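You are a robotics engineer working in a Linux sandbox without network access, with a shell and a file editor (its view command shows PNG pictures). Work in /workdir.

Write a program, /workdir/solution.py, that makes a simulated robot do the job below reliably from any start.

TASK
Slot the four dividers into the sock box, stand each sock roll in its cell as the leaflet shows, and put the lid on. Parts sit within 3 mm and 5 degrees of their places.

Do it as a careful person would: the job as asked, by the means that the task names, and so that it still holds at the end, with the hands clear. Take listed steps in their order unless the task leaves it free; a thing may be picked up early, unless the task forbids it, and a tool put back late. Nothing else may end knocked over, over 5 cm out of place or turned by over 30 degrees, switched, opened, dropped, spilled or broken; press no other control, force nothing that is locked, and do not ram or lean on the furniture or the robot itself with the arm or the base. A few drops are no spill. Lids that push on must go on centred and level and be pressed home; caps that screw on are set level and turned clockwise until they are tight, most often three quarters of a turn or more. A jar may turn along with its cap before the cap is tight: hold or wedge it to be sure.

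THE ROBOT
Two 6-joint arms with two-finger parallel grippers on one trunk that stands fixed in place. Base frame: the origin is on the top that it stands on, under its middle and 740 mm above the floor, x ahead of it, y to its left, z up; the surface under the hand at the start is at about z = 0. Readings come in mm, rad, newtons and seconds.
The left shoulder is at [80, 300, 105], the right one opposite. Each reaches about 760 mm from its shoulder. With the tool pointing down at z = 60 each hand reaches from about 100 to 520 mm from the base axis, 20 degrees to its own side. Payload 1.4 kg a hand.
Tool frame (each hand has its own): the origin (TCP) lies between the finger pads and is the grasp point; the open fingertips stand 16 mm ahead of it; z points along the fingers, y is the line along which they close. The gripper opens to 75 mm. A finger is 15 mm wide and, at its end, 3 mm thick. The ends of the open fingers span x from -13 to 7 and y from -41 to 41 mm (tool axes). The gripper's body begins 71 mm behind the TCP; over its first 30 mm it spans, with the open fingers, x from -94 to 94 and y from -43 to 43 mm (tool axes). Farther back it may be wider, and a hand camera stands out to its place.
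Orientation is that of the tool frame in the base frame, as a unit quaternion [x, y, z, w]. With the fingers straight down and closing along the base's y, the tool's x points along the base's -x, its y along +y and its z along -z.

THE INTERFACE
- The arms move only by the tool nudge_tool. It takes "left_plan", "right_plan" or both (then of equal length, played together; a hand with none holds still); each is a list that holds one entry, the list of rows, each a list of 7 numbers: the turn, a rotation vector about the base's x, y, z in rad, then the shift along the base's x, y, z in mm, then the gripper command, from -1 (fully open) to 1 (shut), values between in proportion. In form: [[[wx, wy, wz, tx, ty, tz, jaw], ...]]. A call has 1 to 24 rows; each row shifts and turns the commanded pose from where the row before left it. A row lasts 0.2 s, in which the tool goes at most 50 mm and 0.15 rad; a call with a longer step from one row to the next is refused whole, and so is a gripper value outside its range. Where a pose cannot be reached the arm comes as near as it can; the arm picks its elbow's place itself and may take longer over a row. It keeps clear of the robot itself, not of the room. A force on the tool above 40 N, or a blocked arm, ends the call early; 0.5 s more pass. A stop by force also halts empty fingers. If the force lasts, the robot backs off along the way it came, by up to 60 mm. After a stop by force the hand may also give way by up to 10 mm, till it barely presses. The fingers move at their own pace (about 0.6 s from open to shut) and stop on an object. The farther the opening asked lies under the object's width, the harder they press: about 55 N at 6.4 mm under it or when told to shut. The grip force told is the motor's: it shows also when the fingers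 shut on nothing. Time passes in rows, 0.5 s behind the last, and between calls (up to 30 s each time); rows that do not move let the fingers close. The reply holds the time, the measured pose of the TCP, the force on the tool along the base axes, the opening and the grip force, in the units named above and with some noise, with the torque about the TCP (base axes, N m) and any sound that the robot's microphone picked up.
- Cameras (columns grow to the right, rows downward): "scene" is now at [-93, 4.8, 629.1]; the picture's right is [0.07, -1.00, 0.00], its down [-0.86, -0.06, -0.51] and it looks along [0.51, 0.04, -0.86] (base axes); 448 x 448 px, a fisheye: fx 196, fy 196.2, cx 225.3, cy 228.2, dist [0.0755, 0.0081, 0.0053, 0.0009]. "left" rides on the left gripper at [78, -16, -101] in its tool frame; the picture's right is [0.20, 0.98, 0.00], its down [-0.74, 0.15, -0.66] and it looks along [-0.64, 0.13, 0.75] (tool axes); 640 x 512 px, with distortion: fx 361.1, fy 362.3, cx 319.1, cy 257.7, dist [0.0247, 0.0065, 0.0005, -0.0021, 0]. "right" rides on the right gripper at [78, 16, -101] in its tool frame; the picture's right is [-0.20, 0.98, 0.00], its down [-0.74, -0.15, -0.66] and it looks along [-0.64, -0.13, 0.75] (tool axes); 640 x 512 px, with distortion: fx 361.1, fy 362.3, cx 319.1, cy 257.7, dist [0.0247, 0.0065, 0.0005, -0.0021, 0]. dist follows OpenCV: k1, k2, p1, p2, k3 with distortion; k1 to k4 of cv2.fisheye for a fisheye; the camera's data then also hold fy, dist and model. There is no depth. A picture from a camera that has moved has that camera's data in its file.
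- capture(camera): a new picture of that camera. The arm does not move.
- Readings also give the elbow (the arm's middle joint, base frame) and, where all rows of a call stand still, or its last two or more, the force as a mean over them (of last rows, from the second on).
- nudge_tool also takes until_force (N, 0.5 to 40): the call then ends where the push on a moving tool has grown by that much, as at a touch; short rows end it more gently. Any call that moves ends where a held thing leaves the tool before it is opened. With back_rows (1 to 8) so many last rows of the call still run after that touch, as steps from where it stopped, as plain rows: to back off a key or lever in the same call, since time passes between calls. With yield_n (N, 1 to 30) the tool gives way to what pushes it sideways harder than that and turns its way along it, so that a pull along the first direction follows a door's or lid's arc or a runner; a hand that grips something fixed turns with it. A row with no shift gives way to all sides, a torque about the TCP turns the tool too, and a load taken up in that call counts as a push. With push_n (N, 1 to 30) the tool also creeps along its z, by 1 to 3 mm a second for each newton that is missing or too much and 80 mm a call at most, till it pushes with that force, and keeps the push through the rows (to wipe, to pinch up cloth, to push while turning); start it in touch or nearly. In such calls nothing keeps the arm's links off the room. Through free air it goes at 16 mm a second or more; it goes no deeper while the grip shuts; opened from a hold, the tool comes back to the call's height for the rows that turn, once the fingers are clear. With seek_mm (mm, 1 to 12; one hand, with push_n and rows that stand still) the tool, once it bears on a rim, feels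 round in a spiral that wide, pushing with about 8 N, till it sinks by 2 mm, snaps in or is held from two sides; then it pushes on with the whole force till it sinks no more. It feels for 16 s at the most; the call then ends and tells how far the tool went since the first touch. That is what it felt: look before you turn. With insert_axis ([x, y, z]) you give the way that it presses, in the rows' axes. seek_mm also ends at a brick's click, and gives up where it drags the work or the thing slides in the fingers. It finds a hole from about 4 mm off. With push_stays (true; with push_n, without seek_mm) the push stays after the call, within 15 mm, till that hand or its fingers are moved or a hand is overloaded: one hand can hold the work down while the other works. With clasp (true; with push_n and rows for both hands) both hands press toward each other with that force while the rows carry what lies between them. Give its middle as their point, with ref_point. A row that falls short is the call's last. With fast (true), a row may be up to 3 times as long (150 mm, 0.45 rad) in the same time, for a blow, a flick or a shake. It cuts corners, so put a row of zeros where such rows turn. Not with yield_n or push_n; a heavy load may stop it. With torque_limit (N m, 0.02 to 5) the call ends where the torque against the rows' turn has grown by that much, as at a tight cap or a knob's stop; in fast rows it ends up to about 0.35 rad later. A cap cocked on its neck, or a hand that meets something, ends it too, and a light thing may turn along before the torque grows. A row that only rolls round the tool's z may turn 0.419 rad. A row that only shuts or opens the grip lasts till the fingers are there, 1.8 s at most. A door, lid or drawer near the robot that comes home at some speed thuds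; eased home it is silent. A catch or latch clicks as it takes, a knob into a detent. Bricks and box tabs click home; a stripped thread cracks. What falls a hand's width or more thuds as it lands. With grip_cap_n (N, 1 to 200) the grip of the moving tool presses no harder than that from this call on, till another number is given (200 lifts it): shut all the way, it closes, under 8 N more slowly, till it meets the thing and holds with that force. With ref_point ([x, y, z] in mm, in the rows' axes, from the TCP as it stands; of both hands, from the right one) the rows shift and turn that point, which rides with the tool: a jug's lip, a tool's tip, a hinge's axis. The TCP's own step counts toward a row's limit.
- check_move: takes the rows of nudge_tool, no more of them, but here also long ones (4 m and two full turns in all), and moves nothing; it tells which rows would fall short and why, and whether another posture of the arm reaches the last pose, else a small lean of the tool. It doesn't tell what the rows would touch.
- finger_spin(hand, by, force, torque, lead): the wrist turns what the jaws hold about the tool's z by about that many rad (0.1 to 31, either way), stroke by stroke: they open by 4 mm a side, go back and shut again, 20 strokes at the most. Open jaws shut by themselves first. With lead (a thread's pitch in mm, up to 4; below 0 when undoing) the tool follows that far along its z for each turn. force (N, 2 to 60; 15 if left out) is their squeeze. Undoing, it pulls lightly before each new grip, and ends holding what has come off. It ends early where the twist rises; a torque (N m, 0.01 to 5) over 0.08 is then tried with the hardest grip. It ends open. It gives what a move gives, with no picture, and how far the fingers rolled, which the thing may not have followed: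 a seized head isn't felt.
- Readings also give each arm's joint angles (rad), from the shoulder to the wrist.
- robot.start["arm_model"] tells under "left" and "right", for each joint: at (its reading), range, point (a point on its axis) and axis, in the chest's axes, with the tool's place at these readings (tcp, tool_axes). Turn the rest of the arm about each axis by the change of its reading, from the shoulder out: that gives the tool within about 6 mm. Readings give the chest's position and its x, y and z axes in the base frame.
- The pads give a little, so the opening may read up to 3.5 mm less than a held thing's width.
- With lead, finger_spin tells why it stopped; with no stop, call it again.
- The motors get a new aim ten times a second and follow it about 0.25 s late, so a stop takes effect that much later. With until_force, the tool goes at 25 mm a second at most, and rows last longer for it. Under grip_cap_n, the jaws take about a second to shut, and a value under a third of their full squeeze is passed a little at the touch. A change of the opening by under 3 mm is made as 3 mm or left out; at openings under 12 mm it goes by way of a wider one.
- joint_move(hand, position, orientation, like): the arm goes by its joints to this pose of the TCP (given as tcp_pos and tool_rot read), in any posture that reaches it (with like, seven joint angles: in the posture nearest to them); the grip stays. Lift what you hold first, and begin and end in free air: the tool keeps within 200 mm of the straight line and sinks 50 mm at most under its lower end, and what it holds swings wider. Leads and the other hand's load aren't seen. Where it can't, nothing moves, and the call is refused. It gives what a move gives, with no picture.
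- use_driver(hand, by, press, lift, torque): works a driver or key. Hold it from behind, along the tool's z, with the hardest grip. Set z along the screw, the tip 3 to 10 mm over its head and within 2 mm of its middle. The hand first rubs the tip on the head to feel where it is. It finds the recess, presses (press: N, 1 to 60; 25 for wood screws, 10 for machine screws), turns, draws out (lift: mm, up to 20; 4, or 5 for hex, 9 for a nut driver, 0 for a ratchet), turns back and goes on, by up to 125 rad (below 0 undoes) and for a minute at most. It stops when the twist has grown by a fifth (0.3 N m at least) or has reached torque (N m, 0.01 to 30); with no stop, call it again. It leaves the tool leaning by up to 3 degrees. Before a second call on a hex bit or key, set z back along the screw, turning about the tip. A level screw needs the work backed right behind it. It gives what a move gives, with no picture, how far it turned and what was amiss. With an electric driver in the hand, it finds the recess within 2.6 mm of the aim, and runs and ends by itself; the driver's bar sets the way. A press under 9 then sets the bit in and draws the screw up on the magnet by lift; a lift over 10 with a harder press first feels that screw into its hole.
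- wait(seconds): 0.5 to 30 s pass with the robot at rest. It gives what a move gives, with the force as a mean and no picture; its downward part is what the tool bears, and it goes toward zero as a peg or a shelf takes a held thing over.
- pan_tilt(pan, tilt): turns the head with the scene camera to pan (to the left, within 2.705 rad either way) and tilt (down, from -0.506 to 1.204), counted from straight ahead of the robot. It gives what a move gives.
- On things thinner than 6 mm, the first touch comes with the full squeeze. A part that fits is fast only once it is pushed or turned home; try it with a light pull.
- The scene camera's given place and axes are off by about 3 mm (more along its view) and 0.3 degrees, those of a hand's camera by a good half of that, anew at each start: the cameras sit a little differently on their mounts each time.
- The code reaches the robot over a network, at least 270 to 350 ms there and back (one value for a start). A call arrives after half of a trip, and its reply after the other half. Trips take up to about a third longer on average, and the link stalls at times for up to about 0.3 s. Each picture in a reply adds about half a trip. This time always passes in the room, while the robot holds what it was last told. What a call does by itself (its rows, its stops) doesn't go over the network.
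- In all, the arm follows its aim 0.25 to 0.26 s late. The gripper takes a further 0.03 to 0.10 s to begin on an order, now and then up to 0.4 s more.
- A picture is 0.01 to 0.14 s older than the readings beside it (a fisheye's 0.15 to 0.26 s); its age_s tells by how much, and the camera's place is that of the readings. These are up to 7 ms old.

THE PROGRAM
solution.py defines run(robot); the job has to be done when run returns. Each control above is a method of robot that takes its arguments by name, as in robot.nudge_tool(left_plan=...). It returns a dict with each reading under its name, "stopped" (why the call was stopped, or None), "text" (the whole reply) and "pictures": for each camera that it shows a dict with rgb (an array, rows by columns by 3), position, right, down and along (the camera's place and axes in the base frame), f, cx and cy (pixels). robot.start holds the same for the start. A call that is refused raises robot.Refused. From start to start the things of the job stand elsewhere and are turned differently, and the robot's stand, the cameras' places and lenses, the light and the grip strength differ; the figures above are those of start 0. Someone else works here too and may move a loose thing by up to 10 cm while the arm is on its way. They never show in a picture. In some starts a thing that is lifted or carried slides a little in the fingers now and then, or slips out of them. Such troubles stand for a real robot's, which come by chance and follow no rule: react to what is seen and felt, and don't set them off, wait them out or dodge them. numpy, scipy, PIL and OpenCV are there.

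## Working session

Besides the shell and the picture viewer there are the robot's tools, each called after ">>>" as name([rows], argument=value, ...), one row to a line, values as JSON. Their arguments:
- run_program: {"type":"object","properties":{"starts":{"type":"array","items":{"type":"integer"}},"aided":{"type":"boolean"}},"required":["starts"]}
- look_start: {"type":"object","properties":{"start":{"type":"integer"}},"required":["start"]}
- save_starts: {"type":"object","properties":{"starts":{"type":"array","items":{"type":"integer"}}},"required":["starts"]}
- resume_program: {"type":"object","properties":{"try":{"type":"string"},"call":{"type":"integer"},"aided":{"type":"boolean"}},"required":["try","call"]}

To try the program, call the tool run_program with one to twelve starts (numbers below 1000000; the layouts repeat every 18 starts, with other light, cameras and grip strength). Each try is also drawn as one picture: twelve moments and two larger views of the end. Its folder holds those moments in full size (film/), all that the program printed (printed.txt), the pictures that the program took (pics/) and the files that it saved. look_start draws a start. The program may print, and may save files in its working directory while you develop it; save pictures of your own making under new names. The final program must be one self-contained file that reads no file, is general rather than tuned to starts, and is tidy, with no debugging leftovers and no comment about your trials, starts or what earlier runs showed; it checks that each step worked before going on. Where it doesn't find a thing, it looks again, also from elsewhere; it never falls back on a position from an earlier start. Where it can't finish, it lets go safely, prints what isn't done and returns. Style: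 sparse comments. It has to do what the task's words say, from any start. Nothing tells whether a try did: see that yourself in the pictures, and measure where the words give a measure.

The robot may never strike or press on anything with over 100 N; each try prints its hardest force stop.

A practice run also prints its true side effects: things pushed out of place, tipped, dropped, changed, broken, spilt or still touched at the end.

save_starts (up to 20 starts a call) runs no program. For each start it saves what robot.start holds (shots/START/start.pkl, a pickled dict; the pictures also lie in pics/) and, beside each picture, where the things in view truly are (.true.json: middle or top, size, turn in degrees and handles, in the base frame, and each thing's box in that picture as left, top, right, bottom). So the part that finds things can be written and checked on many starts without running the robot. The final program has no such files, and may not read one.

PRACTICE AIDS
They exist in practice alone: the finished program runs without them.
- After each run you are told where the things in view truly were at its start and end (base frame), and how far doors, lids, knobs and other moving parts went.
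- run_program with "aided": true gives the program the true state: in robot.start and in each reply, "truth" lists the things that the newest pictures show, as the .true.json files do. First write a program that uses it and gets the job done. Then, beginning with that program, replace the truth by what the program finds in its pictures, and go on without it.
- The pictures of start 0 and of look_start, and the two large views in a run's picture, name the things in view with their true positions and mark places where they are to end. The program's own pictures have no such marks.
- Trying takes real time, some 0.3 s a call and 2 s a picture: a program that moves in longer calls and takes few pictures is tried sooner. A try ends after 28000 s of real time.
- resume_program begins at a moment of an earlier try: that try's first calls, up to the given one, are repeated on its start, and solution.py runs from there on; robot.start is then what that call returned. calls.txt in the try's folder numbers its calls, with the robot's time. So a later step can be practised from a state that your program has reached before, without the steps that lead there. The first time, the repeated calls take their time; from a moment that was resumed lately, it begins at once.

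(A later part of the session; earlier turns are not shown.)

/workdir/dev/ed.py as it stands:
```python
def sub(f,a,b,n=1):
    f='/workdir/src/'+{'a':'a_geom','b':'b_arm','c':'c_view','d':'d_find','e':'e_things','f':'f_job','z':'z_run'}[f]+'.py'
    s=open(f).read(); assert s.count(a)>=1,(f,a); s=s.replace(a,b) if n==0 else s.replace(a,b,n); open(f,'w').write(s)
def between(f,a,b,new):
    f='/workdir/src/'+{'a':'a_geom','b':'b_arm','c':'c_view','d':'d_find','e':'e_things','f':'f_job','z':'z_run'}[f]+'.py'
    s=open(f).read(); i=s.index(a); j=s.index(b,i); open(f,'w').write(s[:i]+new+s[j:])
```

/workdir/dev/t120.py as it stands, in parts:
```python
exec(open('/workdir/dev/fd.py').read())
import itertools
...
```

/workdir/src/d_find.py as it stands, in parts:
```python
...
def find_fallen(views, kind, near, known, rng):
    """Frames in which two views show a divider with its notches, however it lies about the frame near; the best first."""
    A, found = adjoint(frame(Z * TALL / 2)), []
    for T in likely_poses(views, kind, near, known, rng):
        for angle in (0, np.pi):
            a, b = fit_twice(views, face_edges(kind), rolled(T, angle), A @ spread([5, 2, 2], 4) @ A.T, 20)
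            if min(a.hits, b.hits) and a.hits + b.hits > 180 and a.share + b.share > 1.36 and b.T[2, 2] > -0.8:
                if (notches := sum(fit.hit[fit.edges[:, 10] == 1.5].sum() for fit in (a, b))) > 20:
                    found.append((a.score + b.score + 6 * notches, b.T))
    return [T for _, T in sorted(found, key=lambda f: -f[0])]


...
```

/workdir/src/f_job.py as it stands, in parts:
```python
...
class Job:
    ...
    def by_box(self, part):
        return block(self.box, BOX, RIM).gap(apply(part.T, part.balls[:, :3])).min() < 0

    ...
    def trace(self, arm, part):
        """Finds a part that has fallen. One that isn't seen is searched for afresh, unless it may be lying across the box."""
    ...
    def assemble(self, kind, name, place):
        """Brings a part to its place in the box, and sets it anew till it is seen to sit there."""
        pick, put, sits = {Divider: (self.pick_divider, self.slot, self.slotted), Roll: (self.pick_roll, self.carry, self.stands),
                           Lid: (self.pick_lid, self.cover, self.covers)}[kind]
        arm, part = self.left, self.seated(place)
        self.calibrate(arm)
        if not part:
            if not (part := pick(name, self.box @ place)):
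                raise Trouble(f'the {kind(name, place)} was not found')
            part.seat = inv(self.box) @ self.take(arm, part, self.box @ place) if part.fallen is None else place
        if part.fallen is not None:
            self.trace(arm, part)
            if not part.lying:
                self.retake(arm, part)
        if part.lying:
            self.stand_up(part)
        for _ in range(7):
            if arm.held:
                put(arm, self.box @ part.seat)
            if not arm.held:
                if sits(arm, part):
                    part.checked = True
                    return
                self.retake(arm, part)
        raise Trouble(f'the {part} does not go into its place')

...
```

```bash
cd /workdir && for s in 178 184 177 180; do echo "== $s"; grep -h "DROP\|TRACE\|TROUBLE" runs/053_start$s/log.txt | sed 's/attempt:[0-9]*.assemble:[0-9]*//; /forced drop/d' | cut -c1-210; done
```

```text
== 178
TROUBLE 88 Trouble('left arm stopped: stopped in row 2 (left hand): the held thing left the tool; the commanded pose is now the measured one') /take:1319/grasp:1333/close:1337/grip:480/send:347
TRACE 108 long divider from [612.8 428.8  -1.9] 61 to [625.9 420.2   4.3] yaw 54.4 tilt 80.0 true [([384.0, 155.0, 30.0], -135.0, 0), ([624.0, 424.0, 6.0], -126.0, 80)] cpu 8.9
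DROP 144 long divider hand_over:1533 w 46.4 step 7 [394.3 174.7 211.9]
DROP 280 short divider slot:1476 w 0.0 step 2 [389.5 208.9  71.2]
TRACE 292 short divider from [389.5 208.9   0. ] -30 to [381.4 207.2  54.2] yaw -38.2 tilt 137.8 true [([326.0, 149.0, 30.0], 135.0, 0), ([384.0, 207.0, 56.0], 139.0, 38)] cpu 8.4
TROUBLE 544 Trouble('the short divider does not go into its place') 
TROUBLE 757 Trouble('the short divider does not go into its place') 
TROUBLE 987 Trouble('the short divider does not go into its place') 
TROUBLE 1218 Trouble('the short divider does not go into its place') 
TROUBLE 1459 Trouble('the short divider does not go into its place') 
TROUBLE 1491 Trouble('the short divider is not where it was') /take:1317/locate:1299
TRACE 1509 short divider from [505.5 466.2  23.5] 45 to [505.5 466.1  47.5] yaw 45.4 tilt 0.2 true [([327.0, 149.0, 30.0], 135.0, 0), ([507.0, 465.0, 41.0], -135.0, 172)] cpu 8.0
TROUBLE 1509 Trouble('the short divider has fallen and is not seen') /trace:1707
== 184
DROP 89 long divider slot:1468 w 0.0 step 7 [293.2 281.6  93.7]
TRACE 100 long divider from [293.3 281.6   0. ] -105 to [296.4 282.6  25.6] yaw -103.0 tilt 5.0 true [([288.0, 281.0, 30.0], 76.0, 0), ([362.0, 280.0, 30.0], 90.0, 0)] cpu 9.9
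DROP 223 short divider slot:1474 w 0.0 step 3 [331.9 325.6  75.4]
TRACE 234 short divider from [331.9 325.7   0. ] 15 to [325.7 340.5  75. ] yaw -28.1 tilt 52.8 true [([325.0, 237.0, 30.0], -180.0, 0), ([325.0, 325.0, 30.0], 180.0, 0)] cpu 7.8
TROUBLE 248 Trouble('the short divider does not lie as it seemed') /stand_up:1551/take_lying:1501
TRACE 259 short divider from [309.1 331.   60.5] -28 to [325.7 340.5  75. ] yaw -28.1 tilt 52.8 true [([325.0, 237.0, 30.0], -180.0, 0), ([325.0, 325.0, 30.0], 180.0, 0)] cpu 7.3
TROUBLE 259 Trouble('the short divider has fallen and is not seen') /trace:1707
TRACE 270 short divider from [309.1 331.   60.5] -28 to [315.6 326.   52.8] yaw -4.3 tilt 21.2 true [([325.0, 237.0, 30.0], -180.0, 0), ([325.0, 325.0, 30.0], 180.0, 0)] cpu 8.9
TROUBLE 279 Trouble('the short divider is not in the fingers') /retake:1723/grasp:1333/close:1340
TRACE 291 short divider from [309.  320.3  30.4] -4 to [313.4 328.6  47.6] yaw 1.1 tilt 16.5 true [([325.0, 237.0, 30.0], -180.0, 0), ([325.0, 325.0, 30.0], 180.0, 0)] cpu 9.1
TROUBLE 302 Trouble('the short divider is not in the fingers') /retake:1723/grasp:1333/close:1340
TRACE 313 short divider from [311.  334.9  24.6] 1 to [313.4 328.6  47.6] yaw 1.1 tilt 16.5 true [([325.0, 235.0, 30.0], 179.0, 0), ([325.0, 324.0, 30.0], 179.0, 2)] cpu 9.1
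TROUBLE 313 Trouble('the short divider has fallen and is not seen') /trace:1707
TRACE 323 short divider from [311.  334.9  24.6] 1 to [340.5 324.3  61.3] yaw -1.3 tilt 17.2 true [([325.0, 235.0, 30.0], 179.0, 0), ([325.0, 324.0, 30.0], 179.0, 2)] cpu 8.7
TROUBLE 333 Trouble('the short divider is not in the fingers') /retake:1723/grasp:1333/close:1340
TRACE 344 short divider from [333.5 323.4  38.4] -1 to [320.6 317.7  37.6] yaw 1.3 tilt 8.0 true [([325.0, 235.0, 30.0], 179.0, 0), ([325.0, 324.0, 30.0], 179.0, 2)] cpu 9.0
TROUBLE 543 Trouble('the short divider does not go into its place') 
== 177
DROP 92 long divider take:1311/relay:1418/carry:1391 w 3.3 step 2 [149.  473.1  -2.6]
DROP 267 short divider slot:1474 w 2.7 step 0 [323.7 123.4  74.5]
TROUBLE 292 Trouble('left arm stopped: stopped in row 4 (left hand): the held thing left the tool; the commanded pose is now the measured one') /slot:1468/travel:1125/travel:449/follow:370/send:347
TRACE 304 short divider from [269.2  59.    0. ] -30 to [175.5 -21.8  59.1] yaw -33.6 tilt 71.3 true [([178.0, -19.0, 59.0], 147.0, 74), ([328.0, 36.0, 30.0], -180.0, 0)] cpu 8.8
TROUBLE 342 Trouble('the short divider is not in the fingers') /stand_up:1551/take_lying:1518/close:1340
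TRACE 354 short divider from [166.6 -42.3  51.2] -34 to [175.5 -21.3  58.8] yaw -33.6 tilt 71.5 true [([167.0, -26.0, 55.0], 145.0, 74), ([329.0, 36.0, 30.0], -180.0, 0)] cpu 8.9
TROUBLE 354 Trouble('the short divider has fallen and is not seen') /trace:1707
TRACE 365 short divider from [166.6 -42.3  51.2] -34 to [175.5 -21.3  58.8] yaw -33.6 tilt 71.5 true [([167.0, -26.0, 55.0], 145.0, 74), ([329.0, 36.0, 30.0], -180.0, 0)] cpu 8.8
TROUBLE 365 Trouble('the short divider has fallen and is not seen') /trace:1707
TRACE 381 short divider from [166.6 -42.3  51.2] -34 to [166.  -31.9  52.6] yaw -35.5 tilt 71.9 true [([167.0, -26.0, 55.0], 145.0, 74), ([329.0, 36.0, 30.0], -180.0, 0)] cpu 8.2
== 180
TROUBLE 34 Trouble('left arm stopped: stopped in row 6 (left hand): the held thing left the tool; the commanded pose is now the measured one') /slot:1463/lift:1364/rise:424/follow:370/send:347
DROP 116 long divider slot:1474 w 0.0 step 1 [287.9 283.4  85.2]
TRACE 127 long divider from [287.8 283.4   0. ] -105 to [287.6 282.6  26.9] yaw -105.2 tilt 5.0 true [([288.0, 280.0, 30.0], 75.0, 0), ([362.0, 281.0, 30.0], 90.0, 0)] cpu 8.7
DROP 248 short divider slot:1474 w 0.0 step 0 [324.7 326.8  75. ]
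TRACE 259 short divider from [324.6 326.8   0. ] 15 to [329.9 321.4  55.3] yaw 0.1 tilt 5.4 true [([325.0, 237.0, 30.0], -180.0, 0), ([325.0, 315.0, 54.0], 180.0, 0)] cpu 8.4
```

```bash
cd /workdir && cat runs/04[6-9]_*/log.txt runs/05*/log.txt | grep "TRACE.*divider" | grep -o "[0-9]*)" | tr -d ')' | sort -n | uniq -c | tail -8; cat > /tmp/e1.py <<'E'
import sys; sys.path.insert(0,'/workdir/dev')
from ed import *
sub('d','b.T[2, 2] > -0.8','b.T[2, 2] > -0.55')
sub('f','''        if part.fallen is not None:
            self.trace(arm, part)
''','''        if part.fallen is not None and self.by_box(part):
            with suppress(Trouble):  # it may have fallen into its place
                sits(arm, part)
                part.fallen, part.lying = None, False
        if part.fallen is not None:
            self.trace(arm, part)
''')
E
python3 /tmp/e1.py; cat dev/t120.py; ls /tmp/fd_* | wc -l
```

```text
      2 97
      5 98
      5 100
      1 106
      4 116
      2 165
      1 172
      1 180
exec(open('/workdir/dev/fd.py').read())
import itertools
n=[0,0,0]; bad=[]
for c in itertools.islice(cases(),int(sys.argv[1]),None,2):
    t0=time.process_time(); F=find_fallen(c['V'],c['name'],c['T'],c['known'],np.random.default_rng(1))
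    k=1 if not F else 0 if right(c,F[0]) else 2; n[k]+=1
    if k: bad.append(c['tag'][4:]+('' if k==1 else ' WRONG '+desc(F[0])))
print(n,bad,time.process_time()-t0)
76
```

```bash
cd /workdir && cat dev/opt.txt && cat mk.sh && wc -l src/*.py && cat src/f_job.py
```

```text
dict(steps=[0,1,2,3], drops=[1,3], rows=(30,70))
#!/bin/bash
cd /workdir; cat src/[a-y]_*.py dev/rec.py dev/dbg.py "$@" > solution.py; python3 -m py_compile solution.py
  167 src/a_geom.py
  334 src/b_arm.py
  159 src/c_view.py
  330 src/d_find.py
   78 src/e_things.py
  726 src/f_job.py
   16 src/z_run.py
 1810 total


# ---------------------------------------------------------------- the job

SLOTS = [(Divider, 'long', upright([s * PITCH[0] / 2, 0, FLOOR], np.pi / 2)) for s in (1, -1)]
SLOTS += [(Divider, 'short', upright([0, s * PITCH[1] / 2, FLOOR])) for s in (-1, 1)]
CELLS = [frame(p) for p in level(grid([1, 0, -1], [1, 0, -1]) * PITCH, FLOOR)]
COVER = (Lid, 'box', frame(Z * (RIM - LID_PLUG)))
GROUND = level(MAP, 0)
# A fallen divider's frames, but for its roll, where the left hand gives it to the right one and where it gets it back.
MEET = upright([360, 160, 141], -110 * DEG), upright([376, 76, 176], -98 * DEG) @ frame(R=rot(-Y * 20 * DEG))


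class NoView(Trouble):
    """The arm cannot get its camera there."""


class Job:
    def __init__(self, robot):
        self.robot, self.rng, self.setbacks = robot, np.random.default_rng(0), 0
        self.left, self.right = self.arms = [Arm(robot, name, np.array([0, 0, 105.0])) for name in ('left', 'right')]
        self.box = self.sheet = self.plan = None
        self.parts, self.fixtures, self.samples, self.box_lost = [], [], {}, True

    # ---- the room

    def loose(self, kind):
        return [part for part in self.parts if isinstance(part, kind) and part.seat is None]

    def seated(self, place):
        return next((part for part in self.parts if part.seat is not None and np.allclose(part.seat[:3, 3], place[:3, 3])), None)

    def replace(self, old, new=()):
        self.parts = [part for part in self.parts if part not in old] + list(new)

    def other(self, arm):
        return self.right if arm is self.left else self.left

    def things(self, *but):
        solids = MAST + self.fixtures + ([] if self.box is None else border(self.box, WALL, RIM))
        return solids + [solid for part in self.parts if part not in but for solid in part.solids()]

    def solids(self, arm, but=None):
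        return self.other(arm).body() + self.things(but, arm.held)

    def vary(self, n):
        """Costs that lead to other choices after a setback."""
        return self.rng.random(n) * 8 * self.setbacks

    def park(self, arm):
        if np.abs(arm.q[0] + 125 * DEG) > 0.1:
            for raised in arm.raised[[2, 4]] if self.sheet is None else arm.raised[[4]]:
                arm.travel(np.r_[-125 * DEG, raised[1:]], self.solids(arm))

    def travel(self, arm, q):
        self.park(self.other(arm))
        arm.travel(q, self.solids(arm))

    def survey(self):
        """Looks over the table with the arms out of the way."""
        for pan, tilt in np.roll([(0.3, 1.0), (0.6, 0.9), (0.0, 1.1)], -(self.setbacks // 2), 0).tolist():
            for arm in self.arms:
                self.park(arm)
            self.robot.pan_tilt(pan=pan, tilt=tilt)
            view = View(self.robot.capture(camera='scene')['pictures']['scene'])
            colour = np.median(view.sample(view.rgb, grid(np.arange(60, 260, 8), np.arange(-200, 150, 8), [0]))[0], 0)
            view.balance(colour)
            view.cover(MAST + self.left.body() + self.right.body())
            if self.box_lost and (T := find_box(view)) is not None:
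                self.set_box(T)
            if self.box is None:
                continue
            view.cover([block(self.box, BOX, RIM)])
            if self.sheet is None and (T := find_sheet(view, self.box)) is not None:
                wall = self.box @ frame(X * (apply(inv(self.box) @ T, Z * SHEET[1])[0] + 545))
                self.sheet, self.fixtures = T, [Solid(T @ frame([20, 0, SHEET[1] / 2]), [20, *SHEET / 2]), Solid(wall, [500, 3000, 3000])]
            if not self.seated(COVER[2]) and (T := find_lid(view)) is not None:
                self.replace(self.loose(Lid), [Lid('box', T)])
            lids = [part.solids()[0] for part in self.parts if isinstance(part, Lid)]
            if self.sheet is not None and lids:
                break
        else:
            raise Trouble('box, lid or leaflet not found')
        wood = [block(self.box, BOX, RIM), *lids]
        limit = apply(inv(self.box), GROUND)[..., 0] < (inv(self.box) @ self.sheet)[0, 3] + 100
        self.top = table_top(view, limit, np.min([solid.gap(GROUND) for solid in [*wood, post([0, 0], 70, 1)]], 0) < 40)
        view.cover(lids + [Solid(self.sheet @ frame(Z * SHEET[1] / 2), [0, *SHEET / 2])])
        far = np.linalg.norm(MAP - self.box[:2, 3], axis=2) / 2000
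        self.rack = GROUND[self.top][(rack_hints(view) - far)[self.top].argmax()]
        self.hints = roll_hints(view) - far
        self.unseen = self.top & (apply(inv(self.sheet), GROUND)[..., 0] < -20) & (wood[0].gap(GROUND + Z * 5) > 20)
        for roll in self.loose(Roll):
            self.unseen &= np.linalg.norm(GROUND - roll.T[:3, 3], axis=2) > 45
        for arm in self.arms:
            self.samples.setdefault(arm.name, [colour])

    def set_box(self, T):
        if self.box is not None:
            T = T @ upright([0, 0, 0], np.pi * (T[:3, 0] @ self.box[:3, 0] < 0))
            for arm in self.arms:
                arm.forget(T, flat(1.5, 7))
            for part in self.parts:
                if part.seat is not None:
                    part.T = T @ inv(self.box) @ part.T
        self.box, self.box_lost = T, False

    # ---- the hands' cameras

    def look(self, arm, need_box=False):
        """Takes a picture, and from it what it shows of the box and the rolls."""
        samples, held = self.samples[arm.name], arm.held
        view = arm.look(self.robot.capture(camera=arm.name)['pictures'][arm.name], np.median(samples, 0))
        view.bare = view.free.copy()
        view.cover(MAST + self.other(arm).body() + arm.stand)
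        if held:
            held.T = arm.pose() @ arm.hold
            view.cover(held.opaque(), 10)
        P = GROUND[::3, ::3][self.top[::3, ::3]]
        P = P[(block(self.box, BOX, RIM).gap(P + Z) > 60) & (np.linalg.norm(P - view.T[:3, 3], axis=1) < 450)]
        colour, free = view.sample(view.rgb, P)
        grey = free & (np.abs(view.sample(view.tone, P)[0]) < [0.8, 0.2, 0.2]).all(1)
        if grey.sum() > 20 and not isinstance(held, Lid):
            samples += list(colour[grey][::8])
            view.balance(np.median(samples, 0))
        if held or not self.seated(COVER[2]):
            if not arm.fix(view, box_edges, self.box).good and need_box:
                self.box_lost = True
                raise Trouble('the box is not where it was')
        if not held:
            self.note_rolls(view)
        return view

    def note_rolls(self, view):
        free, view.free = view.free, view.bare.copy()
        view.cover([block(self.box @ frame(Z * ROLL_H), BOX, RIM - ROLL_H), Solid(self.sheet @ frame(Z * 185), [0, SHEET[0] / 2, 115]), MAST[0]])
        others = [block(self.box, BOX, RIM), block(self.sheet @ frame(R=rot(-Y * SHEET_LEAN)) @ frame(X * 200), [200, SHEET[0] / 2], 10)]
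        view.cover([lid.solids()[1] for lid in self.loose(Lid)], 4)
        eye, seen = view.T[:3, 3], []
        for p, score, tone in spirals(view, frame(level(eye + unit(view.T[:3, 2] * [1, 1, 0]) * 120, ROLL_H)), 280):
            if min(tone_gap(tone, name) for name in SOCKS) < 4 and min(solid.gap(level(p, 5)) for solid in others) > ROLL_R / 2:
                near = [roll for roll in self.loose(Roll) if np.linalg.norm((roll.T[:3, 3] - p)[:2]) < 40]
                if any(roll in seen for roll in near):
                    continue
                roll = near[0] if near else Roll(None, None)
                roll.T, roll.tones, roll.score = frame(level(p, 0)), (*roll.tones, tone), max(score, roll.score)
                self.replace(near, [roll])
                seen.append(roll)
        sight = cv2.erode(view.free & free, np.ones((75, 75)), borderValue=0)

        def plain(P, reach):
            return view.sample(sight, level(P, ROLL_H))[0] * (np.linalg.norm(level(P, ROLL_H) - eye, axis=-1) < reach) > 0

        self.replace([roll for roll in self.loose(Roll) if roll not in seen and plain(roll.T[None, :3, 3], 260)[0]])
        self.unseen &= ~plain(GROUND, 330)
        view.free, view.rolls = free, seen

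    def view(self, arm, P, yaw=None, dist=280, angle=26, need_box=False):
        """Looks at a point from about that far, along about that yaw."""
        if yaw is None:
            yaw = np.arctan2(*(P - arm.kin.base)[1::-1])
        options = grid(np.arange(-180, 180, 12), np.arange(0, 46, 5), [0.8, 0.9, 1, 1.12, 1.25])
        options = options[np.argsort(np.abs(options - [0, 10, 1]) @ [1, 0.5, 100] + 10 * self.vary(len(options)))]
        sight = dist * np.array([-np.sin(angle * DEG), 0.1 * arm.side, np.cos(angle * DEG)])
        self.park(self.other(arm))
        arm.opening = 0.0 if arm.held else 75.0
        for batch in np.array_split(options, 15):
            poses = [tool_at([0, 0, 0], yaw + turn * DEG, lean * DEG) for turn, lean, _ in batch]
            q = arm.solve([shifted(T, P - apply(T, arm.mount[:3, 3] + k * sight)) for T, k in zip(poses, batch[:, 2])])
            good = (arm.kin.margin(q) > 0.06) & (arm.gaps(q, self.solids(arm)) > [18, ROLL_H + 18]).all(1)
            if good.any():
                self.travel(arm, q[good.argmax()])
                return self.look(arm, need_box)
        raise NoView(f'no view for the {arm.name} arm')

    def calibrate(self, arm):
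        """Learns where the arm truly is, from several views of the box."""
        if not arm.calibrated:
            P = apply(self.box, [0, 0, RIM])
            P -= unit((P - arm.kin.base) * [1, 1, 0]) * np.clip(np.linalg.norm(P - arm.kin.base) - 480, 0, 100)
            for turn in (-5, 50, -60):
                self.view(arm, P, np.arctan2(*(P - arm.kin.base)[1::-1]) + turn * DEG, need_box=True)
            arm.calibrated = True

    def read_leaflet(self):
        if not self.setbacks:
            self.survey()
        self.calibrate(self.left)
        for turn, dist in ((0, 300), (15, 340), (-15, 270)):
            self.plan = read_panel(self.view(self.left, apply(self.sheet, PANEL), yaw_of(self.sheet) + turn * DEG, dist, 20), self.sheet)
            if self.plan:
                return
        self.sheet = None
        raise Trouble('cannot read the leaflet')

    # ---- taking and setting down

    def rate(self, arm, poses, lift, solids, width):
        """What each pose of the tool costs, if it is also to rise straight from there."""
        q = arm.solve(poses)
        margin = np.minimum(arm.kin.margin(q), arm.kin.margin(arm.solve([shifted(T, Z * lift) for T in poses])))
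        cost, good = np.full(len(q), np.inf), margin > 0.04
        if good.any():
            gap = (arm.gaps(q[good], solids, width) - [0, 5]).min(1)
            cost[good] = np.where(gap > 0.5, 60 * np.exp(-gap / 4) + 40 * np.exp(-margin[good] / 0.12) + 3 * np.abs(q[good, 4:]).sum(1), np.inf)
        return cost

    def choose(self, arm, part, T, final=True):
        """To set a part down at T: the cost, the tool's frame in the part's and the turn of T that suit the arm best."""
        self.park(self.other(arm))
        best, solids, ends = (np.inf, None, None), self.solids(arm, part), part.turned(T)
        for lean in part.leans:
            if abs(lean) / 2 < best[0]:
                costs, grasps = zip(*part.grasps(lean * DEG, final))
                costs = abs(lean) / 2 + self.vary(len(costs)) + costs + self.rate(arm, [part.T @ G for G in grasps], 15, solids, part.opening)
                pairs = [(k, E) for k in np.argsort(costs)[:max(3, 40 // len(ends))] if costs[k] < best[0] for E in ends]
                if pairs:
                    total = costs[[k for k, _ in pairs]] + self.rate(arm, [E @ grasps[k] for k, E in pairs], part.lift if final else 15, solids, part.width + 9)
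                    k, E = pairs[total.argmin()]
                    best = min(best, (total.min(), grasps[k], E), key=lambda b: b[0])
        return best

    def locate(self, part, view):
        if isinstance(part, Roll):
            found = part in view.rolls
        else:
            fit = fit_along(view, part.edges, part.T, spread([0.4, 0.4, 2], [8, 8 if isinstance(part, Lid) else 4, 3]))
            if found := fit.hits > 40 and fit.share > 0.65:
                part.T = levelled(fit.T, fit.T[2, 3])
        if not found:
            self.forget(part)
            raise Trouble(f'the {part} is not where it was')

    def hover(self, arm, part, G):
        """Goes to where the camera sees what the tool would grasp."""
        arm.opening = min(part.opening + 35, 75.0)
        options = [arm.way_up(part.T @ G, 60, back)[-1] for back in (25, 12, 0, -15)]
        self.travel(arm, options[np.minimum(arm.gaps(options, self.solids(arm))[:, 0], 8).argmax()])

    def take(self, arm, part, T, final=True):
        """Grasps a part so that it can be set down at T, and returns T as it has to be turned for that."""
        for _ in range(6):
            cost, G, end = self.choose(arm, part, T, final)
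            if final and cost > 58 and self.relay(part, T, cost - 12):
                continue
            if G is None:
                break
            before = part.T
            self.hover(arm, part, G)
            self.locate(part, self.look(arm))
            if np.linalg.norm((part.T - before)[:3, 3]) < 12 and self.rate(arm, [part.T @ G], 15, self.solids(arm, part), part.opening)[0] < np.inf:
                self.grasp(arm, part, G)
                return end
        raise Trouble(f'no grasp on the {part}')

    def approach(self, arm, T, opening):
        way = arm.way_up(T, 30)
        arm.grip(opening)
        arm.glide(arm.pose(way[-1]))
        arm.settle(arm.pose(way[-1]), near=1.5, turn=0.012)
        arm.follow(way[-3::-2], 12)
        arm.settle(T, near=0.8, turn=0.008)

    def grasp(self, arm, part, G):
        self.approach(arm, part.T @ G, part.opening)
        self.close(arm, part, G, part.width)
        part.taken = G

    def close(self, arm, part, G, width):
        arm.grip(0.0)
        if abs(arm.width + 1 - width) > 1.5 + width / 12:
            arm.grip(min(max(arm.width, width) + 11, 75.0))
            raise Trouble(f'the {part} is not in the fingers')
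        if part.seat is None:
            part.origin = part.T
        arm.held, arm.hold, part.fallen = part, inv(arm.pose()) @ part.T, None
        if isinstance(part, Divider):
            arm.hold = twist(untwist(arm.hold @ G) * [0, 1, 0, 1, 0, 1]) @ inv(G)
        else:
            arm.hold[1, 3] -= apply(arm.hold, G[2, 3] * Z)[1]

    def release(self, arm):
        part = arm.held
        part.T = arm.pose() @ arm.hold
        arm.grip(arm.width + 10)
        arm.held = None
        arm.rise()

    def lift(self, arm, height=95.0):
        """Goes up. A divider is turned askew as soon as it can be, or it would jam between the walls."""
< truncated lines 302-458 >
...0.0
        arm.send([arm.aim] * 6)  # the fingertips stay pressed down while they close
        if by_faces := arm.width < TALL / 2 and abs(part.T[2, 2]) > 0.25:  # a steep one is righted by the fingers
            part.T = rolled(part.T, -np.arctan(part.T[2, 1] / part.T[2, 2]))
        self.close(arm, part, inv(part.T) @ T, part.width if by_faces else TALL)
        arm.glide(shifted(arm.pose(), Z * 20), 8, 0)
        arm.rise()

    def hand_over(self, giver, T, G):
        """Holds a divider out at T, rolled and raised as suits both arms, and grasps it at G with the other hand."""
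        def leeway(arm, tool):
            q = arm.solve(options @ tool)
            return np.minimum(arm.kin.margin(q), (arm.gaps(q, self.things(part), 50.0) - [0, ROLL_H]).min(1) / 120)

        taker, part, ready = self.other(giver), giver.held, G @ frame([30, 0, -60])
        options = np.array([rolled(shifted(T, Z * z), roll * DEG) for roll in sorted(range(-180, 180, 4), key=abs) for z in (0, 25, 50)])
        least = np.min([leeway(giver, inv(giver.hold)), leeway(taker, ready), leeway(taker, G)], 0).clip(None, 0.33)
        if least.max() < 0.02:
            raise Trouble(f'the {part} cannot be handed over')
        self.travel(giver, giver.solve([options[least.argmax()] @ inv(giver.hold)])[0])
        part.T, taker.opening = giver.pose() @ giver.hold, 50.0
        taker.travel(taker.solve([part.T @ ready])[0], self.solids(taker))
        taker.glide(part.T @ G)
        taker.settle(part.T @ G, near=0.8, turn=0.008)
        self.close(taker, part, G, part.width)
        giver.grip(giver.width + 22)
        giver.held = None
        giver.glide(giver.pose() @ frame(-Z * 40))

    def stand_up(self, part):
        """The left hand picks up a lying divider; the right one takes it by an end, turns it upright and gives it back."""
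        if not (self.left.held or self.right.held):
            lies, part.T = part.T, self.box @ part.seat
            _, G, end = self.choose(self.left, part, part.T)
            flip = upright([0, 0, 0], np.pi * (G[0, 3] > 0))
            part.T, part.seat, part.taken = lies, inv(self.box) @ end @ flip, flip @ G
            self.calibrate(self.right)
            self.take_lying(self.left, part)
        if self.left.held:
            self.hand_over(self.left, MEET[0], frame([part.half - 22, 0, TALL / 2], rot(-Y * np.pi / 2) @ rot(Z * np.pi)))
        self.hand_over(self.right, MEET[1], part.taken)
        part.lying = False

    # ---- rolls

    def name_rolls(self):
        """Names the loose rolls by their tones, and returns the names that are left over."""
        rolls, names = self.loose(Roll), [name for name in SOCKS if not any(part.seat is not None and part.name == name for part in self.parts)]
        cost = np.array([tone_gap(np.median(roll.tones, 0) + 0.1 * X, name) for roll in rolls for name in names]).reshape(len(rolls), len(names))
        for roll in rolls:
            roll.name = None
        for i, j in zip(*linear_sum_assignment(np.minimum(cost, 5) ** 2)):
            rolls[i].name = names[j] if cost[i, j] < 4 and cost[i, j] < cost[i].min() + 1.2 else None
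        return set(names) - {roll.name for roll in rolls}

    def find_rolls(self):
        """Looks at the likeliest places till every roll has been seen clearly."""
        far, arm = np.linalg.norm(GROUND - self.left.kin.base, axis=2) > 620, self.left
        far |= (MAP < [70 if self.setbacks % 2 == 0 else 400, 0]).all(-1)
        for _ in range(40):
            missing, unsure = self.name_rolls(), [roll for roll in self.loose(Roll) if roll.score < 0.33]
            if missing and self.unseen.any():
                k, unsure = np.where(self.unseen, self.hints + 0.2 * (far == (arm is self.right)), -9).argmax(), []
            elif unsure:
                k = np.linalg.norm(GROUND - unsure[0].T[:3, 3], axis=2).argmin()
            else:
                return
            P, arm = GROUND.reshape(-1, 3)[k], self.arms[int(far.flat[k])]
            self.unseen &= np.linalg.norm(GROUND - P, axis=2) > 40
            self.calibrate(arm)
            with suppress(NoView):
                self.view(arm, P + Z * ROLL_H, dist=240, angle=27)
            self.replace([roll for roll in unsure[:1] if roll.score < 0.33])

    def pick_roll(self, name, T):
        self.find_rolls()
        return next((roll for roll in self.loose(Roll) if roll.name == name), None)

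    def stands(self, arm, roll):
        T = self.box @ roll.seat
        view = self.view(arm, apply(self.box, roll.seat[:3, 3] * [0.7, 0.7, 0] + Z * (FLOOR + ROLL_H)), dist=230, need_box=True)
        found = spirals(view, shifted(T, Z * ROLL_H), 25)
        if not found:
            raise Trouble(f'the {roll} is not seen in its cell')
        roll.T = frame(found[0][0] - Z * ROLL_H, T[:3, :3])
        if not roll.checked:
            arm.centre(0.4 * np.clip((roll.T - T)[:3, 3] @ (T @ roll.taken)[:3, 1], -2, 2))
        return np.linalg.norm((roll.T - T)[:3, 3]) < (2.1 if roll.checked else 1.6)

    # ---- lid

    def pick_lid(self, name, T):
        for lid in self.loose(Lid):
            for _ in range(4):
                self.locate(lid, self.view(self.left, apply(lid.T, Z * LID_TOP), dist=330, angle=25))
                if self.choose(self.left, lid, T)[1] is not None:
                    break
                self.drag(self.left, lid)
            return lid

    def drag(self, arm, lid):
        """Pulls the lid nearer, with the shut fingers hooked behind a corner of its frame."""
        def tool(p, twirl):
            out = (p - arm.kin.base) * [1, 1, 0]
            lean = np.clip(np.linalg.norm(out) - 430, 0, 225) / 4.5 * DEG
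            return tool_at(p, np.arctan2(out[1], out[0]), lean) @ upright(-Z * (16 + 4 * lean), twirl)

        pulls, solids = [], self.solids(arm, lid)
        for corner in apply(lid.T, level(grid([1, -1], [1, -1]) * (BOX - LID_BAR - 3), LID_TOP)):
            ahead = unit((corner - lid.T[:3, 3]) * [1, 1, 0])
            for heading, length in grid(np.arange(-60, 61, 10) * DEG, np.arange(30, 151, 20)):
                b = corner + length * rot(Z * heading) @ ahead
                T = upright(b, heading - 2 * np.arctan(np.tan(heading / 2) * np.exp(-length / 290))) @ frame(-corner) @ lid.T
                if min(solid.gap(apply(T, lid.balls[:, :3])).min() for solid in solids + [post(self.rack, 65, 20)]) > 15:
                    pulls.append((max(np.linalg.norm(T[:3, 3] - arm.kin.base), 600) + length / 10, corner - 14 * ahead, b, T))
        for _, a, b, T in sorted(pulls, key=lambda pull: pull[0]):
            for twirl in np.array([0, 45, -45, 90, -90]) * DEG:
                q = arm.solve([tool(p, twirl) for p in np.linspace(a, b, 9)])
                if arm.kin.margin(q).min() > 0.06 and arm.gaps(q, solids + lid.solids()[1:], 0.0)[:, 0].min() > 10:
                    way = arm.way_up(tool(a + Z * 12, twirl), 70)
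                    self.travel(arm, way[-1])
                    arm.grip(0.0)
                    arm.follow(way[-2::-1], 15)
                    arm.settle(arm.pose(way[0]), near=1.5, turn=0.012)
                    depth = arm.sink(tool(a, twirl), np.arange(10, -18, -2), 3) - 4
                    for p in np.linspace(a, b, 17)[1:]:
                        arm.glide(tool(p + Z * depth, twirl), 4, 0)
                    lid.T = T
                    return arm.rise()
        raise Trouble('the lid is out of reach')

    def cover(self, arm, end):
        """Lowers the held lid centred and level, and presses it home."""
        def tool(height):
            return shifted(end, Z * height) @ inv(arm.hold)

        arm.rise(100)
        self.travel(arm, arm.solve([tool(35)])[0])
        arm.hold = self.in_hand(arm, lid_edges, spread(2, [1, 1, 2]))
        arm.glide(tool(30), 10)
        self.look(arm, need_box=True)
        arm.glide(tool(14), 8)
        arm.hold = self.in_hand(arm, lid_edges, spread(1.5, 1))
        arm.settle(tool(9), arm.hold[:3, 3], 0.5, 0.004, 8)
        arm.sink(tool(0), [7, 5.5, 4, 2.5, 1], 7)
        for d in [*ring(3, 0, 6), X * 3]:
            arm.glide(shifted(tool(0), d), 3, 0)
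        left = arm.sink(tool(0), np.arange(-1, -14, -2), 7)
        arm.glide(tool(left), 3, 0)
        self.release(arm)

    def covers(self, arm, lid):
        T = self.box @ lid.seat
        fit = Fit(self.view(arm, apply(T, Z * LID_TOP)), lid_edges, T, spread(2, 6), 45)
        if fit.share < 0.65:
            raise Trouble('the lid is not seen on the box')
        lid.T = fit.T
        off = untwist(inv(T) @ fit.T)
        return np.linalg.norm(off[:3]) < 0.9 * DEG and np.linalg.norm(off[3:5]) < 5 and off[5] < 0.8

    # ---- steps and setbacks

    def by_box(self, part):
        return block(self.box, BOX, RIM).gap(apply(part.T, part.balls[:, :3])).min() < 0

    def landings(self, arm, part):
        """Frames in which the camera finds a part below the place where it fell, the best first."""
        T, out = part.fallen, part.fallen[:3, 3] - arm.kin.base
        if isinstance(part, Roll):
            T = shifted(T, Z * (FLOOR + ROLL_H))
            found = spirals(self.view(arm, T[:3, 3], dist=230), T, 60)
            return [frame(p - Z * ROLL_H, T[:3, :3]) for p, _, tone in found if tone_gap(tone, part.name) < 4]
        if isinstance(part, Lid):
            views = [self.view(arm, apply(T, Z * 45), np.arctan2(*out[1::-1]) + turn * DEG, 365 + turn / 2 + 30 * ((self.setbacks - 1) % 3), 22) for turn in (-30, 30)]
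            tip, C = np.cross(Z, unit((T - self.box)[:3, 3])), spread([2, 2, 3], [22, 22, 3])
            guesses = [frame(T[:3, 3] + Z * z, rot(tip * tilt * DEG) @ T[:3, :3]) for z, tilt in [(0, 0), (20, 6), (45, 20), (RIM, 0), (RIM, 4)] * 12]
            pairs = [fit_twice(views, lid_edges, guess @ twist(self.rng.multivariate_normal(np.zeros(6), C)), C) for guess in guesses]
            return [b.T for a, b in sorted(pairs, key=lambda pair: -pair[0].hits - pair[1].hits) if min(a.share, b.share) > 0.6 and a.hits + b.hits > 200]
        across = np.cross(Z, T[:3, 0])
        yaw = np.arctan2(*(across * (across @ out))[1::-1]) + 60 * DEG * (self.setbacks % 3 - 1)
        views = [self.view(arm, level(T[:3, 3], 45), yaw + turn * DEG, 300 + turn / 2 + 25 * min(self.setbacks, 4), 22) for turn in (-30, 30)]
        known = [solid for other in self.parts if other.fallen is None and not isinstance(other, Roll) for solid in other.opaque()]
        return find_fallen(views, part.name, T, known + border(self.box, WALL, RIM) + [block(self.box, BOX - WALL, FLOOR)], self.rng)

    def trace(self, arm, part):
        """Finds a part that has fallen. One that isn't seen is searched for afresh, unless it may be lying across the box."""
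        others = [other.T for other in self.parts if type(other) is type(part) and other.fallen is None]
        for T in self.landings(arm, part):
            if all(np.linalg.norm(apply(other - T, Z * TALL / 2)) > 15 for other in others):
                part.T, part.lying = T, isinstance(part, Divider) and T[2, 2] < 0.92
                return
        if isinstance(part, Roll) or self.setbacks > 1 and not self.by_box(part):
            self.forget(part)
        raise Trouble(f'the {part} has fallen and is not seen')

    def forget(self, part):
        """Gives a part's place up; a divider stays on record, for it may lie where it was."""
        part.seat, part.fallen = None, part.T if part.fallen is None else part.fallen
        if not isinstance(part, Divider):
            self.replace([part])

    def retake(self, arm, part):
        part.opening = np.clip(part.opening, 26, 58)
        _, G, end = self.choose(arm, part, self.box @ part.seat)
        if G is not None:
            part.taken, part.seat = G, inv(self.box) @ end
        if part.taken is None:
            raise Trouble(f'no grasp on the {part}')
        self.hover(arm, part, part.taken)
        self.grasp(arm, part, part.taken)

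    def assemble(self, kind, name, place):
        """Brings a part to its place in the box, and sets it anew till it is seen to sit there."""
        pick, put, sits = {Divider: (self.pick_divider, self.slot, self.slotted), Roll: (self.pick_roll, self.carry, self.stands),
                           Lid: (self.pick_lid, self.cover, self.covers)}[kind]
        arm, part = self.left, self.seated(place)
        self.calibrate(arm)
        if not part:
            if not (part := pick(name, self.box @ place)):
                raise Trouble(f'the {kind(name, place)} was not found')
            part.seat = inv(self.box) @ self.take(arm, part, self.box @ place) if part.fallen is None else place
        if part.fallen is not None and self.by_box(part):
            with suppress(Trouble):  # it may have fallen into its place
                sits(arm, part)
                part.fallen, part.lying = None, False
        if part.fallen is not None:
            self.trace(arm, part)
            if not part.lying:
                self.retake(arm, part)
        if part.lying:
            self.stand_up(part)
        for _ in range(7):
            if arm.held:
                put(arm, self.box @ part.seat)
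            if not arm.held:
                if sits(arm, part):
                    part.checked = True
                    return
                self.retake(arm, part)
        raise Trouble(f'the {part} does not go into its place')

    def recover(self, arm, keep):
        """Lifts the hand. What it holds is put back, unless it is on its way to the box and is to be kept."""
        arm.read(self.robot.wait(seconds=1))
        part = arm.held
        if arm.dropped():
            arm.held, part.T = None, levelled(arm.pose() @ arm.hold)
            part.fallen = part.T
            if part.seat is None or not isinstance(part, Lid) and not self.by_box(part):
                self.forget(part)
        self.lift(arm)
        if arm.held and not part.lying and (part.seat is None or not keep):
            part.seat = None
            self.carry(arm, part.origin)

    def attempt(self, step, *args):
        """Tries a step, after each setback with a new look over the table; tells whether it worked."""
        for setbacks in range(8):
            self.setbacks = setbacks
            try:
                if setbacks:
                    for arm in self.arms:
                        self.recover(arm, setbacks < 3)
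                    self.survey()
                step(*args)
                return True
            except Exception as trouble:
                self.complain(trouble)
        return False

    def complain(self, trouble):
        print(f'Setback: {trouble}')

    def withdraw(self, arm):
        with suppress(Exception):
            self.recover(arm, False)
        with suppress(Exception):
            if arm.held:
                arm.sink(arm.pose(), np.arange(-4, -240, -4), 3)
                self.release(arm)
            self.park(arm)
```

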